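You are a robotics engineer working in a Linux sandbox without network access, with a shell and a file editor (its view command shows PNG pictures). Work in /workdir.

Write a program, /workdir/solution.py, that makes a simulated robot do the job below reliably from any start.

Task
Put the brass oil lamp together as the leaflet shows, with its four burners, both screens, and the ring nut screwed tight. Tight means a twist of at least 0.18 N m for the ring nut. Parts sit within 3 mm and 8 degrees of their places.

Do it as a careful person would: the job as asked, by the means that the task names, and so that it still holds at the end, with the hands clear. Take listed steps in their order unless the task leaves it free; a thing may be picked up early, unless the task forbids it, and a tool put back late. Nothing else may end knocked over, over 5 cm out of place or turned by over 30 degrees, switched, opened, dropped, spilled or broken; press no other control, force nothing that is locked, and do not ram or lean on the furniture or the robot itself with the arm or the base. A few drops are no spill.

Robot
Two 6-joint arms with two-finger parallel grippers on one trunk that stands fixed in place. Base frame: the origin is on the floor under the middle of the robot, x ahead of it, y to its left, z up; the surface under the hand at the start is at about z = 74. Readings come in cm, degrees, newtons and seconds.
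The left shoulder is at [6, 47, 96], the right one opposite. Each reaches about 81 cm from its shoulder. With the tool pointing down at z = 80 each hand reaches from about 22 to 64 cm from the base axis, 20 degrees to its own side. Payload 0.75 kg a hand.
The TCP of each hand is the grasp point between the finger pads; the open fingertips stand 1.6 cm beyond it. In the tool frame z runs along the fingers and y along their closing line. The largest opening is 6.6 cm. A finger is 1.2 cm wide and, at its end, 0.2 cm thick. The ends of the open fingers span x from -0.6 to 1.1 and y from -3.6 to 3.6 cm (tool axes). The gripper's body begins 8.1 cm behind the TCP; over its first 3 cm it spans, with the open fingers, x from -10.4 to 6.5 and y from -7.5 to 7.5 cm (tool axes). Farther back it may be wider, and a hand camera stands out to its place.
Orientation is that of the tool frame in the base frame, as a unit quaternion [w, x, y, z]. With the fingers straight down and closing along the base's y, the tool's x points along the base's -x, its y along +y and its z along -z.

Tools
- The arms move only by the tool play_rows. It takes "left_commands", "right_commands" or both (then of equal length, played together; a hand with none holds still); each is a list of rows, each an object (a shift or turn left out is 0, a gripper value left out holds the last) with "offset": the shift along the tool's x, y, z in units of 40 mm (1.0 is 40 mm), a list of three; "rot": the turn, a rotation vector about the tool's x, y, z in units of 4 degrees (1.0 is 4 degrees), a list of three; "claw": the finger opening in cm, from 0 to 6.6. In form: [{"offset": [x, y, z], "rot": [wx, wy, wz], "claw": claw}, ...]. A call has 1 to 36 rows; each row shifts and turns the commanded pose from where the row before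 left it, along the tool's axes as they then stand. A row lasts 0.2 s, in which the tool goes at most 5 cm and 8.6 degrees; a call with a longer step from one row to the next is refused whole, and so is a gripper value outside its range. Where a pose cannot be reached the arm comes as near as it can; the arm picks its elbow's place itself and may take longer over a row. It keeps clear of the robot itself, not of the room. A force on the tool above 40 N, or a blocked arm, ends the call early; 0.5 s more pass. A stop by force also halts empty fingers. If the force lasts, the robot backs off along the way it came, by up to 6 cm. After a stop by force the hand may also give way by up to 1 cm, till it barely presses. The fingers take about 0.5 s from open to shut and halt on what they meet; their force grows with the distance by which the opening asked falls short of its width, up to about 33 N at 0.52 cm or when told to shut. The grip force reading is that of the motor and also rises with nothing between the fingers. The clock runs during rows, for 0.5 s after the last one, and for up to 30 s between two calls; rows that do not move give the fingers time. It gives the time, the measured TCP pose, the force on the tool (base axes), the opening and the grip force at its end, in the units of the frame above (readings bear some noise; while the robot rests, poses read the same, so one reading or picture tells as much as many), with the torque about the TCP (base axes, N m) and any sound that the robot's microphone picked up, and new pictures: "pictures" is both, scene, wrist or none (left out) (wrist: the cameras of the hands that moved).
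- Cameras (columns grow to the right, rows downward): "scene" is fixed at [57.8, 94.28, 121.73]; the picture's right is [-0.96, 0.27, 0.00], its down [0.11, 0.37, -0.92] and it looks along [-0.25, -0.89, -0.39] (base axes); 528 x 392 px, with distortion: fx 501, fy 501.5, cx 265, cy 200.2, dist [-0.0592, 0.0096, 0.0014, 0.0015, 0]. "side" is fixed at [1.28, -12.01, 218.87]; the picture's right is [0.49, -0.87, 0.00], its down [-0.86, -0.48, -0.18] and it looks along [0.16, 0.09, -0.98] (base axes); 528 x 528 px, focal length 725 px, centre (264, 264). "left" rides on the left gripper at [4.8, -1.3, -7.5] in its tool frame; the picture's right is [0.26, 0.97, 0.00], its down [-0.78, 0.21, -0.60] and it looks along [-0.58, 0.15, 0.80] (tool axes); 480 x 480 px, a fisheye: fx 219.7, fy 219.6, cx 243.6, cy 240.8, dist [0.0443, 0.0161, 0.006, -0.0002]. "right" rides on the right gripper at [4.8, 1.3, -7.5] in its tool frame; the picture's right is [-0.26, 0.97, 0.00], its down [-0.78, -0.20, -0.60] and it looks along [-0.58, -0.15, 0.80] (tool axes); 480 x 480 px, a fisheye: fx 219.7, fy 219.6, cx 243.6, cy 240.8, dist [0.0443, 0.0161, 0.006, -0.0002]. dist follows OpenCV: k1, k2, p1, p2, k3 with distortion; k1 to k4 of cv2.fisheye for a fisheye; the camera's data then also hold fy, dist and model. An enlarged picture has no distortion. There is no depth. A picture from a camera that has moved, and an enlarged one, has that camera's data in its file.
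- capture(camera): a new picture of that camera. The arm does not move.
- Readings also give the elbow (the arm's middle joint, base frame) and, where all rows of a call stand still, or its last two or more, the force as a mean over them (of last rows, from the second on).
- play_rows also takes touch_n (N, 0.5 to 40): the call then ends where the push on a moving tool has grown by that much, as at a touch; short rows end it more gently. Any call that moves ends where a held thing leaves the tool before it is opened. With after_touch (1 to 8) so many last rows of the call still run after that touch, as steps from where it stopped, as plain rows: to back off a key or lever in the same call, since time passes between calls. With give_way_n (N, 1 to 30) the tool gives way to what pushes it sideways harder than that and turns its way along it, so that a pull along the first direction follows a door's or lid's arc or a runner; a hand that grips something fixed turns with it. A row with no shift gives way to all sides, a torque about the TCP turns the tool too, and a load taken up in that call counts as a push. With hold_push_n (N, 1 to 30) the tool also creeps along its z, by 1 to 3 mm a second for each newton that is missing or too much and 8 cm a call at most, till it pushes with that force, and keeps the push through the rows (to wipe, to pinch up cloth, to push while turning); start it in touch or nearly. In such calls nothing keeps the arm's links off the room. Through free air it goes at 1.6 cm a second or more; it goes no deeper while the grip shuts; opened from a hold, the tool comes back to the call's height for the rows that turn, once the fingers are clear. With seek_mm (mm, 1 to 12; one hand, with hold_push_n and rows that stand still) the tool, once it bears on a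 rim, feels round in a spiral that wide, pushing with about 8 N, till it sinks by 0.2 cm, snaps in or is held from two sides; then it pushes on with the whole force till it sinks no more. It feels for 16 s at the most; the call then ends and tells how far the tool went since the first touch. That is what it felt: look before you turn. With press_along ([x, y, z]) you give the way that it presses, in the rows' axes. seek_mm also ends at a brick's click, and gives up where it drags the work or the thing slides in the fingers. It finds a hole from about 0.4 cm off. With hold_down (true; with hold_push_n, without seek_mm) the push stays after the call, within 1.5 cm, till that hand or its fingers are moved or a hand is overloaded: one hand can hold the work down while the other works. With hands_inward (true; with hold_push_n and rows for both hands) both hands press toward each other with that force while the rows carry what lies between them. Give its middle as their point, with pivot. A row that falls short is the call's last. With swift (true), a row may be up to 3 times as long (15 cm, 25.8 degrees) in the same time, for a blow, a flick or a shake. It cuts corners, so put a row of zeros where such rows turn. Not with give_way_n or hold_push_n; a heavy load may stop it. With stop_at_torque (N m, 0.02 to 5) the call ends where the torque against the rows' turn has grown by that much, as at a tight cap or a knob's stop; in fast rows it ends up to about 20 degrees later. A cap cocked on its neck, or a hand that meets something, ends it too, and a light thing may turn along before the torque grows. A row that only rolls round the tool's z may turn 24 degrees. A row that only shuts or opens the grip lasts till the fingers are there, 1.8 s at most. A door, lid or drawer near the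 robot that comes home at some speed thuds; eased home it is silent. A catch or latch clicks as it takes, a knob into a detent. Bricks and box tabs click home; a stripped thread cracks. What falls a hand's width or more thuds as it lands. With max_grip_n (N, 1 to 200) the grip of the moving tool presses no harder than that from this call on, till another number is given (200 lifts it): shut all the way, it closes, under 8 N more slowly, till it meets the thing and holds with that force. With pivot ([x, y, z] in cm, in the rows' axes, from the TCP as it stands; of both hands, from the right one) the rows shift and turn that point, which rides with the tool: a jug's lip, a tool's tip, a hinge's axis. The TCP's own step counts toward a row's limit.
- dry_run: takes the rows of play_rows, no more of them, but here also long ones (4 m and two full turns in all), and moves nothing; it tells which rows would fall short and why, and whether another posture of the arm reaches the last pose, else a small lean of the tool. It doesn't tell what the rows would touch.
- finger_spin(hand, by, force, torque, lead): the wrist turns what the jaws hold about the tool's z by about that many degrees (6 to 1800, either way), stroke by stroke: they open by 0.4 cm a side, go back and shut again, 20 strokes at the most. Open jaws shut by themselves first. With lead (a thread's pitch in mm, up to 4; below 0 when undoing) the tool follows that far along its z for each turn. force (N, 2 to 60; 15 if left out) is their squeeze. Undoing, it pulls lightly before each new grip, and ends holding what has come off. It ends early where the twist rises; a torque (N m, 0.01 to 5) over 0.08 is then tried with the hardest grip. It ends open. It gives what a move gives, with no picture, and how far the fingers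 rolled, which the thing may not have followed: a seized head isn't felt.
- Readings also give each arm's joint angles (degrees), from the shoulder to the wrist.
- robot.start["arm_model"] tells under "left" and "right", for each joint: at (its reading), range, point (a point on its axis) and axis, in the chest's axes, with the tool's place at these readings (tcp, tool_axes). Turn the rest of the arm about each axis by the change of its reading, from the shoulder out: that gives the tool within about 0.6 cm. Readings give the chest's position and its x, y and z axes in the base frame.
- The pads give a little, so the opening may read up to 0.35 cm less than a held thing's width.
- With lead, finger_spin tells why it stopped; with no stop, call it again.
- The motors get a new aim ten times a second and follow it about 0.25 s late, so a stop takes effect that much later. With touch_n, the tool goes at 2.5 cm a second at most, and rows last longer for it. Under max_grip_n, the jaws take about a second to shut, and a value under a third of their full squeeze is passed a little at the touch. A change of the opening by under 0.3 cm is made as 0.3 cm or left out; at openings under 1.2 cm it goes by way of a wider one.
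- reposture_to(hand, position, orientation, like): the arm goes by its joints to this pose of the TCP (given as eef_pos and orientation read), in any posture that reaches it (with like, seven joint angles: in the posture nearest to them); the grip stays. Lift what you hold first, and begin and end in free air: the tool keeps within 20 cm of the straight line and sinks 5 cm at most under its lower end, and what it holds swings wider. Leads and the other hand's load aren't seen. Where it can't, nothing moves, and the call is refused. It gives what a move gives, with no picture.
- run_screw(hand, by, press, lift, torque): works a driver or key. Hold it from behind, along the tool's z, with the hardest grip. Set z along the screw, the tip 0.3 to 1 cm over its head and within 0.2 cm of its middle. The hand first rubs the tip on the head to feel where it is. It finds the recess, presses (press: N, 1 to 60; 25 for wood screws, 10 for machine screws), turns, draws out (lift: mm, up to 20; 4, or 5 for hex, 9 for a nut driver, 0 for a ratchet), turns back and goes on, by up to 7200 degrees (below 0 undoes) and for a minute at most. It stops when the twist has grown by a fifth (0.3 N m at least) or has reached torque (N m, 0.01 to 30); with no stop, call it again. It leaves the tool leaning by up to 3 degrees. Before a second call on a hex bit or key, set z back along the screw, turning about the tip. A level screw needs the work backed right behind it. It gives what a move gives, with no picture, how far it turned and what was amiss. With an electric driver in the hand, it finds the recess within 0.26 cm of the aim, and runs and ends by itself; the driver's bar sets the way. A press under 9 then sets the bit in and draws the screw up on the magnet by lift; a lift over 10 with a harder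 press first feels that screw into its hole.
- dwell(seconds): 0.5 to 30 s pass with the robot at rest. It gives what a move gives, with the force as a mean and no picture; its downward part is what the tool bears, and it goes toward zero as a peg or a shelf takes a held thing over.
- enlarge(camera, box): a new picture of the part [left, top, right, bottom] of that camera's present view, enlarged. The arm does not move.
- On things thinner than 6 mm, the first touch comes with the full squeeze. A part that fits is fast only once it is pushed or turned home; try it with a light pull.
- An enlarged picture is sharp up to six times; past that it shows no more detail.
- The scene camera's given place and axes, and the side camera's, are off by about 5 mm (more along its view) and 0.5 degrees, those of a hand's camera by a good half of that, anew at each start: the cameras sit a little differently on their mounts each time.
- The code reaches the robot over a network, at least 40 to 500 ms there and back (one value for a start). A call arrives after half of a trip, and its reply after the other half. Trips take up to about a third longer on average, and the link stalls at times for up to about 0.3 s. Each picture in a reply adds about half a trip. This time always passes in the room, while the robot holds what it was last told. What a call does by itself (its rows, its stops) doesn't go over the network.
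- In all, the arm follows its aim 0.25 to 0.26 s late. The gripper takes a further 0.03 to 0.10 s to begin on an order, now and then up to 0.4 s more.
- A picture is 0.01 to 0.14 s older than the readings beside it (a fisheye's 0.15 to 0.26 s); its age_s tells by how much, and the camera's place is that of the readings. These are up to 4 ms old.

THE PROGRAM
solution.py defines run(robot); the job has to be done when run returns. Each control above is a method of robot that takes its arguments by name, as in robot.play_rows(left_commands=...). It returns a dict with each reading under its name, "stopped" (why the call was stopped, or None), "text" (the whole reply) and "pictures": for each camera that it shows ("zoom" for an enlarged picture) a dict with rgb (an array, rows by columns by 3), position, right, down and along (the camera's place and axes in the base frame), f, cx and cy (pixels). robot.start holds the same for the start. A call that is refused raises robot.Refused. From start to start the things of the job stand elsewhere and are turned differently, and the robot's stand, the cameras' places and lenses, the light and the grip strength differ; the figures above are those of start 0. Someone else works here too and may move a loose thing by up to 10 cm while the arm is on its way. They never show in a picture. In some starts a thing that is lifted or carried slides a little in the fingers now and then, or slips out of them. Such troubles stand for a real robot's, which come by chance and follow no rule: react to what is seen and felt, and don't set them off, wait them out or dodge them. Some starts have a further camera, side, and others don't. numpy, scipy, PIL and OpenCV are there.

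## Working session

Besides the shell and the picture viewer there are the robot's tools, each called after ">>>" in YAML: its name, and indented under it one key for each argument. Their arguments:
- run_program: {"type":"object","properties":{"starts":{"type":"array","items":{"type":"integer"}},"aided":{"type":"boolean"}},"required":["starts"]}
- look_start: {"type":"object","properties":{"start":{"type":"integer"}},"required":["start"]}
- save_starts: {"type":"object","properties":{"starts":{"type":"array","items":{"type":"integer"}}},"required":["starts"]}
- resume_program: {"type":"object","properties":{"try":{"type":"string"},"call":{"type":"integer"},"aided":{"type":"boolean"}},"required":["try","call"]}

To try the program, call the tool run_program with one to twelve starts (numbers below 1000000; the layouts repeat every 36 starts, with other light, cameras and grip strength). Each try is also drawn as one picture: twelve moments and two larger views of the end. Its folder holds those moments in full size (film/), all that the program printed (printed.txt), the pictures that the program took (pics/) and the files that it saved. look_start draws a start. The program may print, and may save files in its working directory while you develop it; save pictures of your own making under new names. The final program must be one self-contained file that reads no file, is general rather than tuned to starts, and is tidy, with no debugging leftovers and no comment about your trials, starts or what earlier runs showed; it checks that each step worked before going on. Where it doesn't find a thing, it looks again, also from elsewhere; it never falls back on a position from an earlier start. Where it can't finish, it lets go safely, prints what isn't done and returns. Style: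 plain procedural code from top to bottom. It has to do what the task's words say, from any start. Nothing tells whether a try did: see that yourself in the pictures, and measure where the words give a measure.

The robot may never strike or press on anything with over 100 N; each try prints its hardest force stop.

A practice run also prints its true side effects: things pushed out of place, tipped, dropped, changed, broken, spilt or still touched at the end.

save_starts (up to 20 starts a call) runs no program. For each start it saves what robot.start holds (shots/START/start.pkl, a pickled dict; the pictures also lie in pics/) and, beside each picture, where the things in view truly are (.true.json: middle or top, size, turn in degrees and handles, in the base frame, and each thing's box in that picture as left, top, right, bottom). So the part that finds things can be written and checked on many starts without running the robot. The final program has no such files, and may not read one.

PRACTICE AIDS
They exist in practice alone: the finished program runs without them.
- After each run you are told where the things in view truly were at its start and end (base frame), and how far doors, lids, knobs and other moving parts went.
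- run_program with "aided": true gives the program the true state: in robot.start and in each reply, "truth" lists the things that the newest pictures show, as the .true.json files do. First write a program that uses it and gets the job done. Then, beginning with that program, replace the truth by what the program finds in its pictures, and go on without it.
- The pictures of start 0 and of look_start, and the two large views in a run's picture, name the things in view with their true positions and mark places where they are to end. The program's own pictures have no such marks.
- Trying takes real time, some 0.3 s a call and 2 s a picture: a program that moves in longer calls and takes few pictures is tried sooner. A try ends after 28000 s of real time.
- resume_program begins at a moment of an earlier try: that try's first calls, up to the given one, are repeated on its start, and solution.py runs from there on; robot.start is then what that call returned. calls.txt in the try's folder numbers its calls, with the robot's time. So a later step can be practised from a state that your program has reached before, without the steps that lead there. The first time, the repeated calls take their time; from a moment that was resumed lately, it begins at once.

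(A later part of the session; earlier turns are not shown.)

```bash
cd /workdir/src; cat b_filter.py z_debug.py x_run.py
```

```text
# ---------------------------------------------------------------- what is known, and how well

NODES = {}   # name -> parent, pose in the parent's frame, and the six places it has in COVARIANCE
ARMS = {}    # hand -> readings, joint offsets and the pose last commanded
COVARIANCE = np.zeros((6 * 30, 6 * 30))


def spread(x, y, z, about_x, about_y, about_z):
    return np.r_[x, y, z, np.radians([about_x, about_y, about_z])]


STRAY = spread(0.12, 0.12, 0.12, 0.2, 0.2, 0.2)    # what joint offsets leave unexplained of a tool's pose
SLIDE = spread(0.03, 0.005, 0.03, 0.1, 0.7, 0.1)   # how a part may shift between the pads from one look to the next


def pose_of(name):
    if name is None:
        return np.eye(4)
    node = NODES[name]
    if kind(name) == "joints":
        arm = ARMS[name.split()[1]]
        return forward(name.split()[1], arm["joints"] + arm["offsets"])
    return pose_of(node["parent"]) @ node["pose"]


def put(name, parent, pose, deviation):
    """Believe a thing to be at a pose in the room, tied to a parent, with deviations in the parent's axes."""
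    used = {node["index"].start for other, node in NODES.items() if other != name}
    first = next(i for i in range(0, len(COVARIANCE), 6) if i not in used)
    index = slice(first, first + 6)
    NODES[name] = {"parent": parent, "pose": inverse(pose_of(parent)) @ pose, "index": index}
    COVARIANCE[index, :] = COVARIANCE[:, index] = 0
    loosen(name, deviation)


def loosen(name, deviation):
    index = NODES[name]["index"]
    COVARIANCE[index, index] += np.diag(np.square(deviation))


def sensitivity(name, point):
    """How the filter's unknowns shift and turn a point that rides with the node."""
    matrix = np.zeros((6, len(COVARIANCE)))
    while name is not None:
        node = NODES[name]
        if kind(name) == "joints":
            arm = ARMS[name.split()[1]]
            points, axes, _ = arm_frames(name.split()[1], arm["joints"] + arm["offsets"])
            matrix[:, node["index"]] = np.c_[np.cross(axes, point - points), axes].T
        else:
            axes = pose_of(node["parent"])[:3, :3]
            lever = np.cross(axes.T, point - pose_of(name)[:3, 3]).T
            matrix[:, node["index"]] = np.block([[axes, lever], [np.zeros((3, 3)), axes]])
        name = node["parent"]
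    return matrix


def believe(fit):
    """Take a fit into the filter."""
    cross = COVARIANCE @ fit["sensitivity"].T
    gain = np.linalg.inv(np.eye(6) + fit["information"] @ fit["sensitivity"] @ cross)
    change = cross @ gain @ fit["pull"]
    COVARIANCE[:] -= cross @ gain @ fit["information"] @ cross.T
    COVARIANCE[:] = (COVARIANCE + COVARIANCE.T) / 2
    for name, node in NODES.items():
        if kind(name) == "joints":
            ARMS[name.split()[1]]["offsets"] += change[node["index"]]
        else:
            node["pose"] = nudged(node["pose"], change[node["index"]])


def read_tool(reply, hand):
    w, x, y, z = reply[hand + "_orientation"]
    return frame(reply[hand + "_eef_pos"], Rotation.from_quat([x, y, z, w]).as_matrix())


def note(reply):
    """Take over the readings. The farther an arm has moved, the less its last stray still holds."""
    for hand, arm in ARMS.items():
        joints = solve_joints(hand, read_tool(reply, hand))
        moved = np.abs(joints - arm["joints"]) @ (1, 1, 1, 0.4, 0.4, 0.2)
        kept = np.exp(-moved / 1.5 - min(10 * moved, 0.04))
        node = NODES[hand]
        node["pose"] = nudged(np.eye(4), kept * difference(node["pose"], np.eye(4)))
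        COVARIANCE[node["index"], :] *= kept
        COVARIANCE[:, node["index"]] *= kept
        loosen(hand, STRAY * np.sqrt(1 - kept ** 2))
        arm.update(joints=joints, width=reply[hand + "_gripper_width"], angles=list(reply[hand + "_joint angles"]))
    return reply


def camera_pose(picture):
    left, _, right = np.linalg.svd(np.c_[picture["right"], picture["down"], picture["along"]])
    return frame(picture["position"], left @ right)


def begin(robot):
    NODES.clear()
    ARMS.clear()
    for hand in HANDS:
        tool, picture = read_tool(robot.start, hand), robot.start["pictures"][hand]
        ARMS[hand] = {"joints": solve_joints(hand, tool), "offsets": np.zeros(6), "command": tool, "lens": picture,
                      "sense": np.zeros(6), "lag": np.zeros((2, 6)), "adrift": True}
        put("joints " + hand, None, np.eye(4), np.radians([1.2, 1.2, 1.2, 2.5, 2.5, 3]))
        put(hand, "joints " + hand, tool, STRAY)
        put("camera " + hand, hand, camera_pose(picture), spread(0.3, 0.3, 0.3, 0.3, 0.3, 0.3))
    note(robot.start)


def things():
    return [name for name in NODES if kind(name) in SHAPES]


def held(hand):
    return next((name for name in things() if NODES[name]["parent"] == hand), None)


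def on_lamp(name):
    return name in NODES and NODES[name]["parent"] in ("foot", "font", "bracket")


def cloud_of(name, pose=None):
    return apply(pose_of(name) if pose is None else pose, SHAPES[kind(name)]["cloud"])


# ======================================================== development aids (not part of the final program)
import time as _time, pickle as _pickle, traceback as _tb
np.set_printoptions(precision=2, suppress=True, linewidth=200)
_D = {"n": 0, "log": open("log.txt", "w", buffering=1), "t": 0.0, "truth": {}, "pics": 0, "cpu": _time.process_time(), "fits": []}
def log(*a):
    print("%6.1f" % _D["t"], *a, file=_D["log"])
_note = note
def note(reply):
    _D["t"] = reply["t"]; _D["reply"] = reply
    if reply.get("stopped"): log("STOPPED", reply["stopped"])
    for w in ("thud", "click", "crack", "sound", "heard"):
        for l in reply["text"].split("\n"):
            if w in l.lower(): log("SOUND", l[:200])
    return _note(reply)
_KEY = {"lamp foot": "foot", "baluster stem": "stem", "drip dish": "dish", "oil font": "font", "copper lid": "lid", "screen bracket": "bracket",
        "ball spacer": "spacer", "ring nut": "nut", "wick burner": "burner", "green screen": "screen", "burner holder": "holder", "leaflet": "leaflet"}
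def _truth(name, truth):
    c = apply(pose_of(name), SHAPES[kind(name)]["middle"])
    ts = [t for t in truth or [] if _KEY.get(t["name"]) == kind(name)]
    if not ts: return ""
    t = min(ts, key=lambda t: length(np.array(t["centre"]) - c))
    return "true %s yaw %s tilt %s err %s" % (t["centre"], t["yaw"], t["tilt"], c - t["centre"])
class _Spy:
    def __init__(self, robot): self.r = robot; self.start = robot.start; self.Refused = robot.Refused
    def __getattr__(self, k):
        def call(**kw):
            r = getattr(self.r, k)(**kw); _D["calls"] = _D.get("calls", 0) + 1
            if k in ("capture", "enlarge"):
                _D["pics"] += 1; _D["truth"] = r.get("truth")
                for p in r["pictures"].values(): p["id"] = _D["pics"]; p["truth"] = r.get("truth")
            return r
        return call
_fit = fit
def fit(picture, name):
    r = _fit(picture, name); _D["n"] += 1
    im = picture["rgb"][..., ::-1].copy()
    if r is not None:
        for u in r["places"]: cv2.circle(im, tuple(np.round(u * 16).astype(int).tolist()), 12, (255, 0, 255) if sound(r) else (255, 255, 0), -1, cv2.LINE_AA, 4)
        r["name"] = name; r["truth"] = picture.get("truth")
    txt = "none" if r is None else "e%.2f f%.2f s%.1f n%d%s" % (r["edges"], r["filled"], r["surprise"], len(r["places"]), "" if sound(r) else " BAD")
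    cv2.putText(im, txt, (4, 470), 0, .55, (0, 255, 255), 1)
    cv2.imwrite("f%03d_%s.jpg" % (_D["n"], name.replace(" ", "")), im, [1, 88])
    log("  fit f%03d pic %d %s %s: %s" % (_D["n"], picture.get("id", 0), picture["hand"], name, txt))
    if _D.get("keep") and r is not None and sound(r) and name not in HANDS:
        _D["fits"].append((name, {k: picture[k] for k in ("id", "f", "cx", "cy", "hand")}, inverse(pose_of("camera " + picture["hand"])) @ pose_of(name), r["information"], r["pull"], ARMS[picture["hand"]]["joints"].copy()))
    return r
_believe = believe
def believe(r):
    n = r.get("name", ""); n = n if n in NODES and kind(n) in SHAPES else None
    a = pose_of(n) if n else None
    _believe(r)
    if n: d = difference(pose_of(n), a); log("     -> %s at %s moved %s %s" % (n, pose_of(n)[:3, 3], d[:3], np.degrees(d[3:])), _truth(n, r["truth"]))
def report(truth=None):
    for h in HANDS:
        sd = np.sqrt(np.diag(COVARIANCE))
        log(h, "offsets", np.degrees(ARMS[h]["offsets"]), "sd", np.degrees(sd[NODES["joints " + h]["index"]]), "mount", NODES["camera " + h]["pose"][:3, 3], sd[NODES["camera " + h]["index"]][:3], "lag", np.degrees(ARMS[h]["lag"]).round(2).tolist())
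    for n in things():
        M = pose_of(n); log(n, M[:3, 3], "yaw %.1f tilt %.1f" % (np.degrees(np.arctan2(M[1, 0], M[0, 0])), np.degrees(np.arccos(min(1, M[2, 2])))), "LOST" * (n in LOST), _truth(n, truth))
def all_truth(robot):
    return [t for c in ("side", "scene") if c in robot.start["pictures"] for t in robot.capture(camera=c).get("truth") or []]
def save_state(tag):
    _pickle.dump((NODES, {h: {k: v for k, v in a.items()} for h, a in ARMS.items()}, COVARIANCE, LOST, _D.get("calls", 0), DONE), open("state_%s.pkl" % tag, "wb"))
    log("STATE", tag, "call", _D.get("calls", 0))
def load_state(path):
    n, a, c, l, calls, done = _pickle.load(open(path, "rb")); DONE.update(done)
    NODES.update(n); ARMS.update(a); COVARIANCE[:] = c; LOST.update(l); _D["calls"] = calls
_jaws = jaws
def jaws(robot, hand, width, **k):
    r = _jaws(robot, hand, width, **k); log("  jaws", hand, width, "->", r[hand + "_gripper_width"], r[hand + "_gripper_force"], r[hand + "_wrist_force"]); return r
_follow = follow
def follow(robot, hand, path, speed, claw=None, free=True, **k):
    r = _follow(robot, hand, path, speed, claw, free, **k); T = pose_of(hand); d = difference(T, tool_at(hand, path[-1]))
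    log("  move", hand, "call", _D.get("calls", 0), T[:3, 3], "az %.0f tilt %.0f" % (heading(T[:3, 2]), angle_between(T[:3, 2], np.array([0, 0, -1.0]))), "miss", d[:3], "%.1f" % np.degrees(length(d[3:])), "F", r[hand + "_wrist_force"], "w", r[hand + "_gripper_width"]); return r
def _traced(fn):
    def wrapped(*a, **k):
        log(">", fn.__name__, *[x for x in a if isinstance(x, (str, int, float))])
        try: return fn(*a, **k)
        except Trouble as e: log("<", fn.__name__, "TROUBLE", e); raise
    return wrapped
for _n in ("in_the_way", "scan", "move", "screw", "watch", "insert", "set_down", "let_go", "search", "grasp", "slide_foot", "find_again", "free_hand", "inspect", "confirm", "lose", "take_command", "check_lamp", "lower"):
    if _n in globals(): globals()[_n] = _traced(globals()[_n])
_compare = compare
def compare(robot, hand, name, parent, point):
    r = _compare(robot, hand, name, parent, point)
    log("  compare", name, "%.3f" % r); return r
_close_picture = close_picture
def close_picture(robot, hand, points, margin):
    _pickle.dump((NODES, {h: {k: v for k, v in a.items() if k != "lens"} for h, a in ARMS.items()}, COVARIANCE.astype(np.float32), LOST), open("st_%d.pkl" % (_D["pics"] + 1), "wb"))
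    return _close_picture(robot, hand, points, margin)
_off_goal = off_goal
def off_goal(name, target):
    o = _off_goal(name, target); log("  off", name, o[:3], np.degrees(o[3:])); return o
_stroke = stroke
def stroke(robot, hand):
    o = difference(pose_of(hand), on_ring(hand)); r = _stroke(robot, hand)
    log("  stroke: hand off", o[:3], "nut above home %.2f" % (NODES["nut"]["pose"][2, 3] - NUT_HOME), r); return r
_roll = roll
def roll(robot, hand, degrees, *a, **k):
    r = _roll(robot, hand, degrees, *a, **k)
    if degrees > 0: log("  roll %.0f" % degrees, r[hand + "_torque"], r[hand + "_gripper_width"])
    return r
_lamp_site = lamp_site
def lamp_site():
    r = _lamp_site(); log("site", r, "foot", pose_of("foot")[:3, 3]); return r
_work_on = work_on
def work_on(robot, name):
    _D["step"] = _D.get("step", 0) + 1
    if name != "survey": save_state("%02d%s" % (_D["step"], name.replace(" ", "")))
    log("== work_on", name, "cpu %.0f" % (_time.process_time() - _D["cpu"]))
    try: _work_on(robot, name)
    except Trouble as e: log("== TROUBLE", e); raise
    if name == "survey": report(robot.start.get("truth"))
_run = run
def run(robot):
    robot = _Spy(robot)
    try: _run(robot)
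    except Exception: print(_tb.format_exc()[-700:]); log(_tb.format_exc())
    report(all_truth(robot))
    print("t", _D["t"], "pics", _D["pics"], "cpu %.0f" % (_time.process_time() - _D["cpu"]))
```

```bash
cd /workdir/src; cat c_vision.py
```

```text
# ---------------------------------------------------------------- pictures

def fisheye_radius(picture, angle):
    return angle * np.polyval([*picture["dist"][::-1], 1], angle ** 2)


def pixels(picture, points):
    """Where points given in the camera's frame show in the picture."""
    x, y, z = np.atleast_2d(points).T
    if picture.get("model") == "fisheye":
        radius = np.hypot(x, y) + 1e-12
        scale = fisheye_radius(picture, np.arctan2(radius, z)) / radius
    else:
        scale = 1 / np.maximum(z, 1e-2)
    return np.c_[picture["cx"] - 0.5 + picture["f"] * x * scale,
                 picture["cy"] - 0.5 + picture.get("fy", picture["f"]) * y * scale]


def rays(picture, places):
    """The directions, in the camera's frame, that places in the picture look along."""
    flat = (np.atleast_2d(places) + 0.5 - (picture["cx"], picture["cy"])) / picture["f"]
    if picture.get("model") != "fisheye":
        return unit(np.c_[flat, np.ones(len(flat))])
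    angles = np.linspace(0, 1.5, 300)
    angle = np.interp(np.linalg.norm(flat, axis=1), fisheye_radius(picture, angles), angles)
    return np.c_[unit(flat) * np.sin(angle)[:, None], np.cos(angle)]


def inside(picture, places, border=3):
    return ((places > border) & (places < np.array(picture["rgb"].shape[1::-1]) - 1 - border)).all(1)


def step(value, softness):
    return 0.5 + 0.5 * np.tanh(value / softness / 2)


def prepared(picture, hand):
    """The picture with a soft mask for each material."""
    smooth = cv2.GaussianBlur(picture["rgb"].astype(np.float32), (0, 0), 0.8)
    red, green, blue = np.moveaxis(smooth, 2, 0)
    yellow, ruddy = np.log(((red + green) / 2 + 4) / (blue + 4)), np.log((red + 4) / (green + 4))
    brass = step(yellow - 1.7 * ruddy - 0.36, 0.04) * step(ruddy + 0.04, 0.02) * step(yellow - 0.45, 0.04)
    shine = step(red - 238, 5) * step(green - 205, 8)
    leaf = step(-ruddy - 0.08, 0.02) * step(yellow - 0.05, 0.03)
    return {**picture, "hand": hand, "smooth": smooth, "brass": np.maximum(brass, shine), "green": leaf,
            "screen": np.maximum(leaf, brass), "wick": step(0.24 - yellow, 0.03) * step(green - 70, 6),
            "copper": step(ruddy - 0.47, 0.03) * (1 - brass), "wood": step(ruddy - 0.29, 0.02) * (1 - brass),
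            "paper": step(blue - 105, 8) * step(yellow - 0.02, 0.02) * step(0.3 - yellow, 0.02),
            "dark": step(0.62 - yellow - green / 180, 0.04) * step(72 - green, 6) * (1 - leaf),
            "table": step(yellow - 0.24, 0.03) * step(ruddy - 0.05, 0.02) * step(0.3 - ruddy, 0.02) * (1 - brass)}


def wide_picture(robot, hand):
    return prepared(robot.capture(camera=hand)["pictures"][hand], hand)


def close_picture(robot, hand, points, margin):
    """An enlarged picture of points in the room and the margin round them, or None if they are out of view."""
    lens, seen = ARMS[hand]["lens"], apply(inverse(pose_of("camera " + hand)), np.atleast_2d(points))
    seen = seen[unit(seen)[:, 2] > 0.55]
    if not len(seen):
        return None
    places = pixels(lens, seen)
    low, high = places.min(0), places.max(0)
    half = int(np.clip((high - low).max() / 2 + margin * lens["f"] / length(seen.mean(0)), 40, 170))
    u, v = np.clip((low + high) / 2, half, np.array(lens["rgb"].shape[1::-1]) - half).astype(int).tolist()
    reply = robot.enlarge(camera=hand, box=[u - half, v - half, u + half, v + half])
    return prepared(reply["pictures"]["zoom"], hand)


# ---------------------------------------------------------------- fitting shapes to pictures

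def facing(shape, eye):
    return ((eye - shape["centres"]) * shape["normals"]).sum(1) > 0


def covered(shape, pose, points, gap=0.12):
    """Which points, in the camera's frame, lie more than a gap behind the shape at that pose."""
    result = np.zeros(len(points), bool)
    directions, middle = unit(points), apply(pose, shape["middle"])
    near = np.nonzero(np.linalg.norm(np.cross(directions, middle), axis=1) < shape["radius"])[0]
    if not len(near):
        return result
    front = facing(shape, inverse(pose)[:3, 3])
    quads, normals = apply(pose, shape["vertices"])[shape["faces"][front]], shape["normals"][front] @ pose[:3, :3].T
    sides = np.cross(np.roll(quads, -1, 1), quads).reshape(-1, 3).astype(np.float32)
    face, ray = np.nonzero((sides @ directions[near].T.astype(np.float32) >= -1e-6).reshape(-1, 4, len(near)).all(1))
    ray = near[ray]
    depth = (normals[face] * quads[face, 0]).sum(1) / np.minimum((normals[face] * directions[ray]).sum(1), -1e-9)
    result[ray[(depth > 0) & (depth < np.linalg.norm(points[ray], axis=1) - gap)]] = True
    return result


def in_view(picture, without=()):
    """Shape, pose in the camera's frame and colour of all that may hide something from a picture's camera."""
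    view, hand = inverse(pose_of("camera " + picture["hand"])), picture["hand"]
    bodies = [(SHAPES[kind(name)], view @ pose_of(name), COLOURS.get(kind(name), "brass"))
              for name in things() if name not in without and name != "leaflet"]
    other = fingers(ARMS[OTHER[hand]]["width"], FINGER) + [block(*box) for box in HAND_BOXES]
    return bodies + [(mesh(*fingers(ARMS[hand]["width"], FINGER)), view @ pose_of(hand), "dark"),
                     (mesh(*other), view @ pose_of(OTHER[hand]), "dark")]


def outline(picture, shape, pose, colour, bodies):
    """Points on the shape's visible edges, the way each edge faces, and whether it stands out from the rest."""
    front = facing(shape, inverse(pose)[:3, 3])[shape["beside"]]
    rim = front[:, 0] != front[:, 1]
    chosen = np.nonzero(rim | (front[:, 0] & shape["sharp"]))[0]
    ends = apply(pose, shape["vertices"])[shape["edges"][chosen]]
    spans = np.linalg.norm(np.cross(unit(ends[:, 0]), unit(ends[:, 1])), axis=1) * picture["f"]
    marks = np.r_[0, np.cumsum(spans)]
    along = np.arange(1, marks[-1], 3.0)
    edge = np.searchsorted(marks, along) - 1
    points = ends[edge, 0] + (ends[edge, 1] - ends[edge, 0]) * ((along - marks[edge]) / spans[edge])[:, None]
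    kept = np.nonzero(inside(picture, pixels(picture, points)))[0]
    kept = kept[::1 + len(kept) // 500]
    edge, points = edge[kept], points[kept]
    outward = unit(np.cross(points, ends[edge, 1] - ends[edge, 0]))
    faces = shape["normals"][shape["beside"][chosen[edge]]].sum(1) @ pose[:3, :3].T
    outward *= np.sign((outward * faces).sum(1))[:, None]
    aside = outward * np.linalg.norm(points, axis=1, keepdims=True) * 4 / picture["f"]
    hidden = covered(shape, pose, points)
    alone = rim[chosen[edge]] & ~covered(shape, pose, points + aside, -99)
    for body, place, material in bodies:
        hidden |= covered(body, place, np.r_[points + aside, points - aside], 0.05).reshape(2, -1).any(0)
        if material == colour:
            alone &= ~covered(body, place, points + aside, -99)
    normals = unit(pixels(picture, points + aside / 100) - pixels(picture, points))
    return apply(inverse(pose), points[~hidden]), normals[~hidden], alone[~hidden]


def sample(picture, layer, places):
    return cv2.remap(picture[layer], places.astype(np.float32), None, cv2.INTER_LINEAR, borderMode=cv2.BORDER_REPLICATE)


def contrast(change):
    red, green, blue = np.moveaxis(change, -1, 0)
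    return np.sqrt((red + green + blue) ** 2 / 9 + 3 * ((red + green) / 2 - blue) ** 2 + 3 * (red - green) ** 2)


def suiting(alone, within, beyond):
    """How well a part's colour on the two sides of an edge suits an edge of that part."""
    return np.where(alone, (0.15 + 0.85 * within) * (1 - 0.7 * beyond), 0.5 * (0.15 + 0.85 * np.maximum(within, beyond)))


def nearest_edges(picture, places, normals, alone, colour, blur):
    """How far along each normal the picture's edge lies, and how much that can be trusted."""
    reach = int(3 * blur + 3)
    steps = np.arange(-reach - 3, reach + 4)
    colours, mask = (sample(picture, layer, places[:, None] + normals[:, None] * steps[:, None])
                     for layer in ("smooth", colour))
    slope = contrast(colours[:, 4:-2] - colours[:, 2:-4])
    before, here, after = slope[:, :-2], slope[:, 1:-1], slope[:, 2:]
    offsets = steps[4:-4] + np.clip(0.5 * (before - after) / np.minimum(before - 2 * here + after, -1e-6), -0.5, 0.5)
    weights = (suiting(alone[:, None], mask[:, 1:-7], mask[:, 7:-1]) * (here >= before) * (here > after)
               * here ** 2 / (here ** 2 + 144) * np.exp(-0.5 * (offsets / blur) ** 2))
    total = weights.sum(1)
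    return (weights * offsets).sum(1) / (total + 1e-9), total / (total + 0.15)


def shift_by_edges(picture, places, normals, alone, colour, doubt):
    """The shift in pixels, within a doubt given as a covariance, that lays an outline best on the picture's edges."""
    shifts = np.mgrid[-75:76:3, -75:76:3].reshape(2, -1).T
    misfits = ((shifts @ np.linalg.inv(doubt + 4 * np.eye(2))) * shifts).sum(1)
    shifts, misfits = shifts[misfits < 22], misfits[misfits < 22]
    places, normals, alone = (values[::1 + len(places) // 120] for values in (places, normals, alone))
    spots = places + shifts[:, None]
    slope = contrast(sample(picture, "smooth", spots + 2 * normals) - sample(picture, "smooth", spots - 2 * normals))
    scores = suiting(alone, sample(picture, colour, spots - 3.5 * normals), sample(picture, colour, spots + 3.5 * normals))
    rarity = 1 / (((normals @ normals.T) ** 8).mean(1) + 0.15)   # a few edges across the others tell much
    scores = np.average(scores * slope ** 2 / (slope ** 2 + 400), axis=1, weights=rarity)
    return shifts[np.argmax(np.log(scores + 0.02) - 0.04 * misfits)]


def silhouette(picture, shape, pose, shrink=1):
    canvas = np.zeros(np.array(picture["rgb"].shape[:2]) // shrink, np.uint8)
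    vertices = apply(pose, shape["vertices"])
    faces = shape["faces"][facing(shape, inverse(pose)[:3, 3])]
    places = np.clip((pixels(picture, vertices) + 0.5) / shrink - 0.5, -2000, 2000)
    for quad in np.round(places * 8).astype(np.int32)[faces[(vertices[faces, 2] > 0.3).all(1)]]:
        cv2.fillConvexPoly(canvas, quad, 1, shift=3)
    return canvas


def evidence(picture, colour, bodies, depth):
    """A small map: 1 for the colour, -1 for other colours, 0 where something known explains or hides it."""
    size = tuple(np.array(picture["rgb"].shape[1::-1]) // 3)
    result = cv2.resize(2 * picture[colour] - 1, size, interpolation=cv2.INTER_AREA)
    for shape, pose, material in bodies:
        if material == colour or material != "wood" and length(apply(pose, shape["middle"])) < depth + 5:
            result[silhouette(picture, shape, pose, 3) > 0] = 0
    return result


def shift_by_colour(picture, signs, shape, pose, reach):
    """The shift in pixels, up to reach, that lays the shape best on a map of evidence, and how well it lies."""
    body = silhouette(picture, shape, pose, 3).astype(np.float32)
    ring = cv2.dilate(body, np.ones((5, 5), np.uint8)) - body
    if body.sum() < 4 or ring.sum() < 4:
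        return np.zeros(2), 0.0
    reach = int(reach / 3) + 1
    scores = cv2.matchTemplate(np.pad(signs, reach), body / body.sum() - ring / ring.sum(), cv2.TM_CCORR) / 2
    v, u = np.unravel_index(scores.argmax(), scores.shape)
    return 3.0 * (np.array([u, v]) - reach), float(scores.max())


def relation(name, hand):
    """How the filter's unknowns shift and turn a thing as a hand's camera sees it."""
    origin, axes = pose_of(name)[:3, 3], pose_of("camera " + hand)[:3, :3]
    return np.kron(np.eye(2), axes.T) @ (sensitivity(name, origin) - sensitivity("camera " + hand, origin))


def model_error(points, origin):
    """The covariance of what a fit gets wrong however sharp the picture: shapes and edges are not exact."""
    centre = points.mean(0)
    error = np.diag(np.square([0.012 + 0.0006 * length(centre)] * 3 + [0.002 + 0.012 / length(points.std(0))] * 3))
    error[:3, :3] += 0.004 ** 2 * np.outer(centre, centre)
    lever = np.eye(6)
    lever[:3, 3:] = np.cross(np.eye(3), origin - centre).T
    return lever @ error @ lever.T


def flow(picture, points, origin):
    """How the places of points in the picture move as their thing shifts, and turns about its origin."""
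    places = pixels(picture, points)
    shifts = np.stack([pixels(picture, points + e) - places for e in np.eye(3) * 1e-3], 2) * 1e3
    return np.concatenate([shifts, np.cross((points - origin)[:, None], shifts)], 2)


def rough_doubt(slopes, prior):
    return np.sqrt(np.percentile(((slopes @ prior) * slopes).sum(1), 85))


def fit(picture, name):
    """Fit a part's or the own fingers' outline to a picture, from what the filter believes. None if too little shows."""
    if name in HANDS:
        shape, colour, bodies = mesh(*fingers(ARMS[name]["width"], FINGER)), "dark", []
    else:
        shape, colour, bodies = SHAPES[kind(name)], COLOURS.get(kind(name), "brass"), in_view(picture, [name, *LOST])
    if kind(name) in SECOND_COLOURS:
        picture = {**picture, colour: np.maximum(picture[colour], picture[SECOND_COLOURS[kind(name)]])}
    start, matrix = inverse(pose_of("camera " + picture["hand"])) @ pose_of(name), relation(name, picture["hand"])
    prior, twist, blur = matrix @ COVARIANCE @ matrix.T, np.zeros(6), None
    laden = name == "foot" and on_lamp("stem")   # then the bare rod tells where it stands, but hardly how high
    height = laden * np.outer(np.r_[start[:3, 2], 0, 0, 0], np.r_[start[:3, 2], 0, 0, 0])
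    for round_ in range(14):
        pose = nudged(start, twist)
        if round_ in (0, 1, 4, 8, 12):
            local, normals, alone = outline(picture, shape, pose, colour, bodies)
            if name in HANDS:
                local, normals, alone = (values[alone & (local[:, 2] > -2.5)] for values in (local, normals, alone))
            if len(local) < 15:
                return None
        points = apply(pose, local)
        places, motion = pixels(picture, points), flow(picture, points, pose[:3, 3])
        if kind(name) in ROUND:
            motion[..., 3:] -= (motion[..., 3:] @ start[:3, 2])[..., None] * start[:3, 2]
        slopes = (motion * normals[..., None]).sum(1)
        error = model_error(points, pose[:3, 3]) + 0.3 ** 2 * height
        if blur is None:
            doubt, parent, common = rough_doubt(slopes, prior), NODES[name]["parent"], motion.mean(0)
            if doubt > (25 if parent in HANDS else 5 if parent is None and not laden else np.inf):
                signs = evidence(picture, colour, bodies, length(points.mean(0)))
                shift = shift_by_colour(picture, signs, shape, pose, min(3.5 * doubt, 180))[0]
            else:
                shift = shift_by_edges(picture, places, normals, alone, colour, common @ (prior + error) @ common.T)
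                doubt = rough_doubt(slopes - normals @ common, prior)
            offsets, trust, blur = normals @ shift, np.ones(len(places)), np.clip(doubt, 3.5, 10)
        else:
            offsets, trust = nearest_edges(picture, places, normals, alone, colour, blur)
            blur = max(1.5, blur * 0.82)
        noise = (0.7 * blur / 1.5) ** 2 + (0.012 * picture["f"] / points[:, 2]) ** 2
        weights = trust / noise * min(0.2, 25 / len(places))
        swell = 0.3 + 0.015 * picture["f"] / points[:, 2]   # the whole outline may lie that much farther out
        weighed = slopes * weights[:, None]
        weighed -= np.outer(weights * swell, swell @ weighed) / (1 + weights @ swell ** 2)
        information, pull = weighed.T @ slopes, weighed.T @ (offsets + slopes @ twist)
        push = np.linalg.solve(np.eye(6) + information @ (prior + error), pull)
        twist = (prior + error) @ push
    damping = np.linalg.inv(np.eye(6) + information @ (error + 2 ** 2 * height))
    return {"sensitivity": matrix, "information": damping @ information, "pull": damping @ pull, "places": places,
            "edges": float(np.average(trust, weights=0.3 + alone)), "surprise": float(np.sqrt(max(push @ twist, 0))),
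            "filled": float(sample(picture, colour, (places - 3 * normals)[None]).mean())}


def sound(result, surprise=4.5):
    return (result is not None and result["surprise"] < surprise and result["filled"] > 0.55
            and result["edges"] > min(0.52, 0.38 + 0.07 * result["surprise"]))


def unsettle(name, eye, scale):
    """Doubt a scale more all that lies between a hand's camera and a thing."""
    loosen(eye, scale * STRAY)
    while name is not None and name not in HANDS:
        parent = NODES[name]["parent"]
        turn = 1.5 * (kind(name) in SYMMETRY)
        loosen(name, scale * (4 * SLIDE if parent in HANDS else spread(0.15, 0.15, 0, 0, 0, turn) if parent is None
                              else spread(0.02, 0.02, 0.08, 1, 1, turn)))
        name = parent
    if name in HANDS and name != eye:
        loosen(name, scale * STRAY)


def observe(picture, name, surprise=4.5, leeway=()):
    """Refine a thing's pose from a picture; a clear fit may take more doubt, by the scales of the leeway.

    True if the thing is there, False if it plainly isn't, None if the picture doesn't tell.
    """
    first = result = None if picture is None else fit(picture, name)
    if not sound(result, surprise):
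        if result is None or len(result["places"]) < 40:
            return None
        before = COVARIANCE.copy()
        for scale in leeway:
            unsettle(name, picture["hand"], scale)
            result = fit(picture, name)
            if sound(result, 3.5) and result["edges"] > 0.58 and result["filled"] > 0.7 and len(result["places"]) >= 40:
                break
        else:
            COVARIANCE[:] = before
            return False if first["filled"] < 0.5 or first["edges"] < 0.3 else None
    believe(result)
    return True


def largest_doubt(matrix):
    return float(np.sqrt(np.linalg.eigvalsh(matrix @ COVARIANCE @ matrix.T)[-1]))


def look(robot, hand, name, surprise=4.5, leeway=()):
    margin = 0.6 + 2.5 * largest_doubt(relation(name, hand)[:3]) + 0.25 * max(leeway, default=0)
    return observe(close_picture(robot, hand, cloud_of(name), margin), name, surprise, leeway)


def showing(hand, name):
    """The share of a thing that a hand's camera has in clear view."""
    picture = {"hand": hand}
    points = apply(inverse(pose_of("camera " + hand)) @ pose_of(name), SHAPES[kind(name)]["cloud"][::8])
    clear = unit(points)[:, 2] > 0.6
    for shape, pose, _ in in_view(picture, [name, *LOST]):
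        clear &= ~covered(shape, pose, points)
    return clear.mean()
```

```bash
cd /workdir/src; cat e_survey.py; cd ../dev; cat brief.sh lu.sh ed.py; ls ../runs | tail -30
```

```text
# ---------------------------------------------------------------- finding the parts

COUNTS = {"foot": 1, "dish": 1, "font": 1, "bracket": 1, "stem": 1, "nut": 1, "spacer": 1, "lid": 1,
          "burner": 4, "screen": 2}
LEANS = {"stem": (0, 82), "spacer": (0, 90), "nut": (0, 101), "burner": (0, 90), "screen": (0, 90)}   # as parts rest
STATIONS = [(30, 42, 106, 0, 10), (36, 13, 106, -10, 15), (50, 33, 107, -105, 25), (38, 26, 106, 0, -20),
            (44, 26, 106, -150, -20), (34, 34, 106, -90, -20), (44, 26, 108, 35, 10), (52, 45, 105, -40, 15)]
LOST = set()   # things that are not where they were last seen
VIEWS = []     # wide pictures, each with the readings it was taken at


def missing(kinds=COUNTS):
    return [k for k in kinds if sum(kind(name) == k and name not in LOST for name in things()) < COUNTS[k]]


def resting(part, lean, yaw, place):
    """The pose of a part that rests, leaning by some degrees, on the table or on or in the holder, over a place."""
    axes = rot_z(np.radians(yaw)) @ rot_x(np.radians(lean))
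    on_holder = "holder" in NODES and (np.abs(apply(inverse(pose_of("holder")), (*place[:2], 0))[:2]) < (5.75, 9.25)).all()
    height = TABLE + (0.6 if part == "screen" and lean == 0 else 1.7 * on_holder) - bottom(part, frame(axes=axes))
    return frame((*(place[:2] - (axes @ SHAPES[part]["cloud"].mean(0))[:2]), height), axes)


def on_table(name, pose, shift):
    """Believe a thing to rest at a pose, give or take a shift."""
    lean = 4 if not upright(pose) else 2 if kind(name) == "screen" else 0.1
    spin = 0.1 if upright(pose) and kind(name) not in SYMMETRY else min(10, 15 * shift)
    put(name, None, pose, spread(shift, shift, 0.02 if upright(pose) else 0.08, lean, lean, spin))


def ground_point(picture, place, height):
    camera = pose_of("camera " + picture["hand"])
    ray = camera[:3, :3] @ rays(picture, place)[0]
    return camera[:3, 3] + ray * (height - camera[2, 3]) / min(ray[2], -0.05)


def laid_on(picture, signs, centre, part, lean, yaw):
    """How well a part that rests with a lean and a yaw can be laid on a patch of evidence, and its pose then."""
    def under(place, pose):
        return resting(part, lean, yaw, ground_point(picture, place, apply(pose, SHAPES[part]["cloud"].mean(0))[2]))

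    view = inverse(pose_of("camera " + picture["hand"]))
    pose = under(centre, resting(part, lean, yaw, ground_point(picture, centre, TABLE + 2)))
    for limit in (70, 20):
        shift, score = shift_by_colour(picture, signs, SHAPES[part], view @ pose, limit)
        centre = centre + shift
        pose = under(centre, pose)
        if score < 0.3:
            break
    return score, yaw, pose


def identify(picture, direction, colour, kinds):
    """Try the missing kinds of part on a patch of colour, and take the one that fits."""
    view, centre = inverse(pose_of("camera " + picture["hand"])), pixels(picture, direction)[0]
    depth = length(apply(view, ground_point(picture, centre, TABLE + 2)))
    signs, guesses = evidence(picture, colour, in_view(picture, LOST), depth - 10), []
    for part in kinds:
        for lean in LEANS.get(part, (0,)):
            period, pitch = (360, 20) if lean else (SYMMETRY.get(part, 0), 10)
            yaws = range(0, period + 1, pitch)
            for _ in range(2 if period else 1):
                score, yaw, pose = max((laid_on(picture, signs, centre, part, lean, yaw) for yaw in yaws),
                                       key=lambda guess: guess[0])
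                yaws = yaw + pitch * np.array([-0.33, 0, 0.33])
            guesses.append((score, part, pose))
    best = (0, None, None, None)
    for score, part, pose in sorted(guesses, key=lambda guess: -guess[0])[:3]:
        if score > 0.5 and all(length(pose_of(name)[:2, 3] - pose[:2, 3]) > 2.5
                               for name in things() if name not in LOST and kind(name) in COUNTS):
            on_table(part + " guess", pose, 0.4)
            result = fit(picture, part + " guess") if showing(picture["hand"], part + " guess") > 0.7 else None
            del NODES[part + " guess"]
            if sound(result) and result["edges"] > 0.6 and result["edges"] + score > max(1.3, best[0]):
                best = (result["edges"] + score, part, pose, result)
    _, part, pose, result = best
    if part is None:
        return
    names = [part] if COUNTS[part] == 1 else ["%s %d" % (part, i + 1) for i in range(COUNTS[part])]
    name = min((n for n in names if n in LOST or n not in NODES),
               key=lambda n: length(pose_of(n)[:3, 3] - pose[:3, 3]) if n in NODES else 12)
    on_table(name, pose, 6)
    result["sensitivity"] = relation(name, picture["hand"])
    believe(result)
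    LOST.discard(name)


def discover(robot, hand, wide):
    """Take a closer look at each patch of a part's colour that no known thing explains."""
    for colour, mask in (("brass", "brass"), ("copper", "copper"), ("screen", "green")):
        kinds = [part for part in COUNTS if COLOURS.get(part, "brass") == colour]
        _, labels, stats, centres = cv2.connectedComponentsWithStats(
            cv2.morphologyEx((wide[mask] > 0.5).astype(np.uint8), cv2.MORPH_CLOSE, np.ones((3, 3), np.uint8)))
        for label in 1 + np.argsort(-stats[1:, 4]):
            patch = (labels == label).astype(np.uint8)
            ring = cv2.dilate(patch, np.ones((9, 9), np.uint8)) > patch
            if patch.sum() < 15 or (wide["table"] + wide["wood"])[ring].mean() < 0.3 or wide["paper"][ring].mean() > 0.4:
                continue
            for _ in range(3):
                free = patch.copy()
                for shape, pose, material in in_view(wide, LOST):
                    if material != "wood":
                        free[cv2.dilate(silhouette(wide, shape, pose), np.ones((5, 5), np.uint8)) > 0] = 0
                places = np.argwhere(free)[:, ::-1]
                if not missing(kinds) or len(places) < max(15, patch.sum() / 20):
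                    break
                centre, known = np.median(places, axis=0), len(things()) - len(LOST)
                point = ground_point(wide, centre, TABLE + 1.5)
                if point[0] < STAND_FRONT or length(point - pose_of("camera " + hand)[:3, 3]) > 62:
                    break
                edge = [ground_point(wide, place, TABLE + 1.5) for place in places[::1 + len(places) // 60]]
                picture = close_picture(robot, hand, edge, 2.0)
                if picture is not None:
                    identify(picture, rays(wide, centre)[0], colour, missing(kinds))
                if len(things()) - len(LOST) == known:
                    break


def loose_things():
    return [name for name in things() if kind(name) in COUNTS and NODES[name]["parent"] is None]


def scan(robot, hand, limit=6):
    """From where the hand is, look at known things, which calibrates the arm, and then for missing ones."""
    wide, eye = wide_picture(robot, hand), pose_of("camera " + hand)[:3, 3]
    if "holder" not in NODES:
        VIEWS.append((wide, ARMS[hand]["joints"]))
    near = [name for name in loose_things() if name not in LOST and length(pose_of(name)[:3, 3] - eye) < 58]
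    near = [name for name in near if showing(hand, name) > 0.75]
    for name in sorted(near, key=lambda name: -SHAPES[kind(name)]["radius"])[:limit]:
        if not look(robot, hand, name):
            on_table(name, pose_of(name), 1.5)
            if not look(robot, hand, name):
                LOST.add(name)
    discover(robot, hand, wide)


def seen_as(points, layer):
    """How much points in the room have a colour in each wide picture; NaN where it doesn't show them."""
    values = []
    for wide, joints in VIEWS:
        hand = wide["hand"]
        seen = apply(inverse(forward(hand, joints + ARMS[hand]["offsets"]) @ NODES["camera " + hand]["pose"]), points)
        u, v = np.clip(pixels(wide, seen), 0, np.array(wide["rgb"].shape[1::-1]) - 1).round().astype(int).T
        values.append(np.where((unit(seen)[:, 2] > 0.5) & (wide["dark"][v, u] < 0.5), wide[layer][v, u], np.nan))
    return np.array(values)


def best_pose(poses, within, around, layer):
    """Of some poses, the one at which points within a thing have its colour and points around it have not."""
    points = np.r_[within, around]
    signs = np.r_[np.ones(len(within)), -np.ones(len(around))]
    values = seen_as(np.concatenate([apply(pose, points) for pose in poses]), layer) - 0.35
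    return poses[(np.nansum(values, 0).reshape(len(poses), -1) @ signs).argmax()]


def find_furniture():
    """The table's near edge, the leaflet and the holder are only kept clear of; wide pictures place them well enough."""
    strips = [(x, seen_as(np.array([(x, y, TABLE) for y in range(-30, 31, 2)]), "table")) for x in range(16, 44)]
    edge = next((x for x, seen in strips if np.nansum(seen - 0.4) > 10), 40)
    put("table", None, frame((edge, 0, TABLE)), np.zeros(6))
    board = np.array([(0.68 * z, y, z) for z in (1, 3, 8, 16, 24) for y in np.linspace(-20, 20, 9)])
    beside = np.array([(x, y, 0) for x in (-1, -3) for y in np.linspace(-20, 20, 9)]
                      + [(0.68 * z, y, z) for z in (2, 6, 10, 14, 18) for y in (-23, 23)])
    pose = frame((62, 0, TABLE))
    for size in (3, 0.6):
        steps = np.arange(-6, 7) * size
        pose = best_pose([nudged(pose, spread(x, 2 * y, 0, 0, 0, 2.5 * a)) for x in steps for y in steps for a in steps],
                         board, beside, "paper")
    put("leaflet", None, pose, np.zeros(6))
    top = np.array([(x, y, 1.7) for x in np.linspace(-5, 5, 4) for y in np.linspace(-8.5, 8.5, 6)])
    beside = np.array([(x, y, 0) for x in (-7, 7) for y in np.linspace(-8, 8, 5)]
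                      + [(x, y, 0) for x in np.linspace(-5, 5, 4) for y in (-10.5, 10.5)])
    screens = [pose_of(name) for name in things() if kind(name) == "screen"]
    pose = frame((*np.mean(screens, 0)[:2, 3], TABLE))
    pose = best_pose([pose @ turned(a) @ frame((0, -5.7, 0)) for a in range(0, 360, 2)], top, beside, "wood")
    put("holder", None, pose, np.zeros(6))
    VIEWS.clear()


def search(robot, kinds=COUNTS, least=0):
    """Look from one station after another till nothing of these kinds is missing."""
    for number, numbers in enumerate(STATIONS):
        for hand in HANDS:
            if number >= least and not missing(kinds):
                return
            if not held(hand):
                park(robot, OTHER[hand])
                travel(robot, hand, station(hand, *numbers), OPEN)
                scan(robot, hand)
    if missing(kinds):
        raise Trouble("not found: " + ", ".join(missing(kinds)))


def survey(robot):
    for hand in HANDS:
        tool = pose_of(hand)
        must(follow(robot, hand, [lifted(hand, ARMS[hand]["joints"], h) for h in
                                  np.linspace(0, max(0, 106 - tool[2, 3]), 6)], 16))
        park(robot, hand)
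        take_command(robot, hand)
        for width in (2.0, OPEN):
            jaws(robot, hand, width)
            observe(close_picture(robot, hand, pose_of(hand)[:3, 3], 5), hand)
    search(robot, least=3)
    find_furniture()
#!/bin/bash
# brief.sh run pattern nth before after : log without the bulk
W=400 /workdir/dev/ctx.sh "$@" | sed -e 's/true \[[^]]*\] yaw [^ ]* //' -e 's/ moved .* tilt / tilt /' -e 's/call [0-9]* //' -e 's/  */ /g' | cut -c1-${W:-130}
#!/bin/bash
# lu.sh run nth : the insert before the nth trouble, compactly
f=/workdir/runs/$1/log.txt; n=$(grep -n "== TROUBLE" $f | sed -n "${2:-1}p" | cut -d: -f1)
m=$(head -$n $f | grep -n "> insert" | tail -1 | cut -d: -f1)
sed -n "$m,${n}p" $f | grep -v -- "   -> " | sed -e 's/^ *[0-9.]* *//' -e 's/call [0-9]* //' -e 's/  */ /g' -e 's/ F \[.*//' -e 's/^fit \(f[0-9]*\) pic [0-9]* \(.\)[a-z]* /\1\2 /' | awk '{ if ($0 ~ /^f[0-9]/) printf "%s | ", $0; else print }' | cut -c1-${W:-330}
import sys
def rep(f, *pairs):
    f='/workdir/src/'+f; s=open(f).read()
    for a,b in zip(pairs[::2],pairs[1::2]):
        assert s.count(a)==1,(f,s.count(a),a)
        s=s.replace(a,b)
    open(f,'w').write(s)
022_start4
022_start5
022_start6
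022_start7
022_start8
023_start0
023_start11
023_start13
023_start2
023_start6
023_start8
024_start6
024_start8
025_start8
026_start0
026_start2
027_start10
027_start11
027_start12
027_start13
027_start14
027_start15
027_start16
027_start9
028_start1
028_start11
028_start12
028_start13
028_start15
028_start3
```

```bash
cd /workdir/runs/028_start3; ls | grep -v "^f[0-9]\|^st_" | head -50; head -5 calls.txt | cut -c1-400; grep -n "miss" log.txt | awk '{print}' | sed -e 's/  */ /g' | sed -n 20,60p | cut -c1-170
```

```text
calls.txt
film
film.png
log.txt
pics
printed.txt
solution.py
state_02foot.pkl
state_03foot.pkl
state_04foot.pkl
state_05stem.pkl
state_06stem.pkl
state_07dish.pkl
state_08font.pkl
state_09burner1.pkl
state_10burner1.pkl
state_11burner1.pkl
state_12burner1.pkl
state_13lid.pkl
state_14bracket.pkl
state_15bracket.pkl
state_16spacer.pkl
state_17nut.pkl
state_18tightening.pkl
state_19screen1.pkl
state_20screen2.pkl
state_21inspection.pkl
1 1.1 s play_rows
2 4.7 s play_rows
3 5.5 s reposture_to
4 6.7 s play_rows
5 6.8 s enlarge
142: 114.3 move right call 82 [32.98 10.78 81.1 ] az 60 tilt 20 miss [ 0.08 0.08 -0. ] 0.1 F [4.8, 10.9, -7.7] w 3.51
145: 118.1 move right call 84 [30.27 -4.52 81.09] az 40 tilt 20 miss [-0.03 -0.04 -0.02] 0.0 F [-1.3, 0.1, 3.3] w 3.51
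149: 120.5 move right call 86 [30.3 -4.55 79.1 ] az 40 tilt 20 miss [ 0. -0.06 0. ] 0.2 F [0.5, -1.6, 1.8] w 3.51
150: 122.3 move right call 87 [30.31 -4.5 77.93] az 40 tilt 20 miss [ 0.01 -0.02 0.03] 0.2 F [0.9, 0.0, 3.2] w 3.51
151: 123.7 move right call 88 [30.32 -4.49 77.09] az 40 tilt 20 miss [ 0.02 -0. -0. ] 0.2 F [-1.1, -2.0, 5.1] w 3.51
154: 127.2 move right call 90 [29.42 -5.35 80.87] az 40 tilt 20 miss [ 0.08 0.04 -0.01] 0.4 F [5.2, 8.6, -5.5] w 4.62
162: 142.5 move right call 92 [45.09 1.49 85.57] az 15 tilt 55 miss [-0. -0.03 0.09] 0.2 F [-4.9, -10.2, 4.0] w 2.81
165: 144.5 move right call 94 [46.9 2.31 84.1 ] az 15 tilt 55 miss [-0.07 0.04 0.06] 0.3 F [-6.3, -10.8, 2.9] w 2.81
166: 146.3 move right call 95 [48.55 2.73 82.86] az 15 tilt 55 miss [ 0. 0.04 -0.03] 0.2 F [-6.8, -11.9, 4.3] w 2.81
169: 148.0 move right call 97 [49.79 3.06 82.08] az 15 tilt 55 miss [0.09 0.07 0.05] 0.2 F [-4.1, -3.0, 3.0] w 2.81
172: 149.6 move right call 99 [50.14 3.08 81.67] az 15 tilt 55 miss [-0.07 -0.03 -0.02] 0.4 F [-8.0, -11.5, 4.4] w 2.81
173: 150.6 move right call 100 [50.47 3.08 81.5 ] az 15 tilt 55 miss [-0.01 -0.11 0.02] 0.2 F [-8.3, -11.9, 3.9] w 2.81
175: 159.4 move right call 102 [35.84 12.47 81.65] az 13 tilt 55 miss [ 1.83 -0.85 0.13] 2.1 F [1.0, -22.9, 4.8] w 0.7
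178: 163.2 move right call 104 [32.73 11.9 84.02] az 13 tilt 55 miss [0.09 0.17 0.12] 0.2 F [4.5, 19.1, -7.2] w 1.81
188: 181.3 move right call 106 [29.58 -4.56 83.71] az -0 tilt 55 miss [-0.07 -0.02 -0.18] 0.3 F [-0.1, 1.2, 3.4] w 5.62
191: 183.5 move right call 108 [29.66 -4.3 81.34] az 0 tilt 55 miss [ 0.04 0.15 -0.01] 0.2 F [-1.8, -8.0, 4.3] w 5.62
192: 185.1 move right call 109 [29.62 -4.38 79.45] az 0 tilt 55 miss [0. 0.07 0.11] 0.4 F [-1.8, -6.1, 4.8] w 5.62
195: 187.1 move right call 111 [29.65 -4.25 78.64] az 0 tilt 55 miss [0.02 0.19 0.8 ] 0.6 F [-1.9, -9.8, 6.5] w 5.62
198: 188.4 move right call 113 [29.65 -4.25 78.64] az 0 tilt 55 miss [0.03 0.2 1.39] 0.5 F [-0.6, -8.8, 5.4] w 5.62
199: 189.7 move right call 114 [29.68 -4.16 78.61] az 1 tilt 55 miss [0.06 0.29 1.72] 0.9 F [-2.0, -6.8, 6.0] w 5.62
200: 191.3 move right call 115 [29.71 -3.98 78.63] az 1 tilt 55 miss [0.09 0.47 1.73] 1.6 F [-2.7, -7.7, 7.1] w 5.62
201: 192.9 move right call 116 [29.76 -3.86 78.71] az 1 tilt 55 miss [0.14 0.58 1.81] 1.6 F [0.2, -6.0, 5.3] w 5.62
202: 194.5 move right call 117 [29.8 -3.8 78.68] az 1 tilt 55 miss [0.18 0.64 1.78] 1.5 F [-1.4, -4.9, 5.2] w 5.62
204: 198.4 move right call 119 [29.92 -3.52 84.12] az 2 tilt 56 miss [0.07 0.2 1.38] 0.9 F [2.1, 10.2, -8.3] w 3.16
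207: 203.7 move right call 121 [ 35.75 12.37 105.22] az 20 tilt 60 miss [0.01 0.09 2.41] 1.2 F [-6.2, -18.8, -4.7] w 2.92
215: 208.5 move left call 124 [ 35.38 21.83 100.76] az -75 tilt 40 miss [-0.03 0.04 -0.09] 0.3 F [0.7, 1.1, 4.2] w 6.59
228: 212.0 move right call 128 [ 35.31 12.57 103.88] az 18 tilt 63 miss [-0.04 0.3 2.07] 1.2 F [-0.1, 0.3, 0.9] w 2.92
239: 214.9 move right call 131 [ 36.21 12.47 103.08] az 18 tilt 56 miss [0.08 0.05 2.03] 1.2 F [-5.6, -22.4, -6.4] w 2.92
249: 217.5 move right call 134 [ 36.32 12.62 101.92] az 18 tilt 55 miss [0.17 0.19 1.27] 0.8 F [0.1, 1.9, 0.1] w 2.92
260: 219.4 move right call 137 [ 36.39 12.43 103.39] az 17 tilt 55 miss [0.25 0.01 1.69] 0.9 F [0.5, 0.3, -8.1] w 2.92
270: 222.1 move right call 140 [ 36.34 12.55 103.28] az 18 tilt 56 miss [0.17 0.15 2.22] 1.6 F [6.9, 26.6, 1.8] w 2.92
280: 224.8 move right call 143 [ 36.19 12.61 102.25] az 18 tilt 55 miss [0. 0.19 1.61] 1.1 F [3.6, 16.9, 0.6] w 2.92
291: 226.9 move right call 146 [ 36.33 12.49 104.03] az 18 tilt 56 miss [0.16 0.08 2.34] 1.7 F [-2.3, -7.8, -2.5] w 2.92
301: 229.7 move right call 149 [ 36.43 12.51 103.54] az 18 tilt 56 miss [0.26 0.11 2.5 ] 1.9 F [3.4, 13.0, -3.2] w 2.92
311: 232.5 move right call 152 [ 36.3 12.55 102.33] az 18 tilt 55 miss [0.1 0.14 1.69] 1.1 F [-1.8, -8.3, -6.5] w 2.92
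322: 234.5 move right call 155 [ 36.35 12.31 103.66] az 18 tilt 55 miss [ 0.16 -0.08 1.96] 1.2 F [-5.7, -21.9, -6.0] w 2.92
332: 237.7 move right call 158 [ 36.29 12.56 102.96] az 18 tilt 55 miss [0.09 0.16 1.91] 1.2 F [-3.0, -9.5, -5.9] w 2.73
343: 240.3 move right call 161 [ 36.28 12.49 103.48] az 19 tilt 55 miss [0.1 0.12 2.44] 1.5 F [7.7, 26.7, 1.2] w 2.73
354: 242.6 move right call 164 [ 36.3 12.39 104.31] az 19 tilt 56 miss [0.11 0.03 2.22] 1.6 F [0.3, 4.2, 1.7] w 2.73
364: 245.6 move right call 167 [ 36.29 12.52 103.36] az 19 tilt 55 miss [0.11 0.16 1.91] 1.3 F [-2.6, -11.1, -2.4] w 2.73
374: 248.3 move right call 170 [ 36.37 12.5 103.05] az 19 tilt 55 miss [0.18 0.14 2.01] 1.4 F [-3.9, -12.3, -6.8] w 2.73
```

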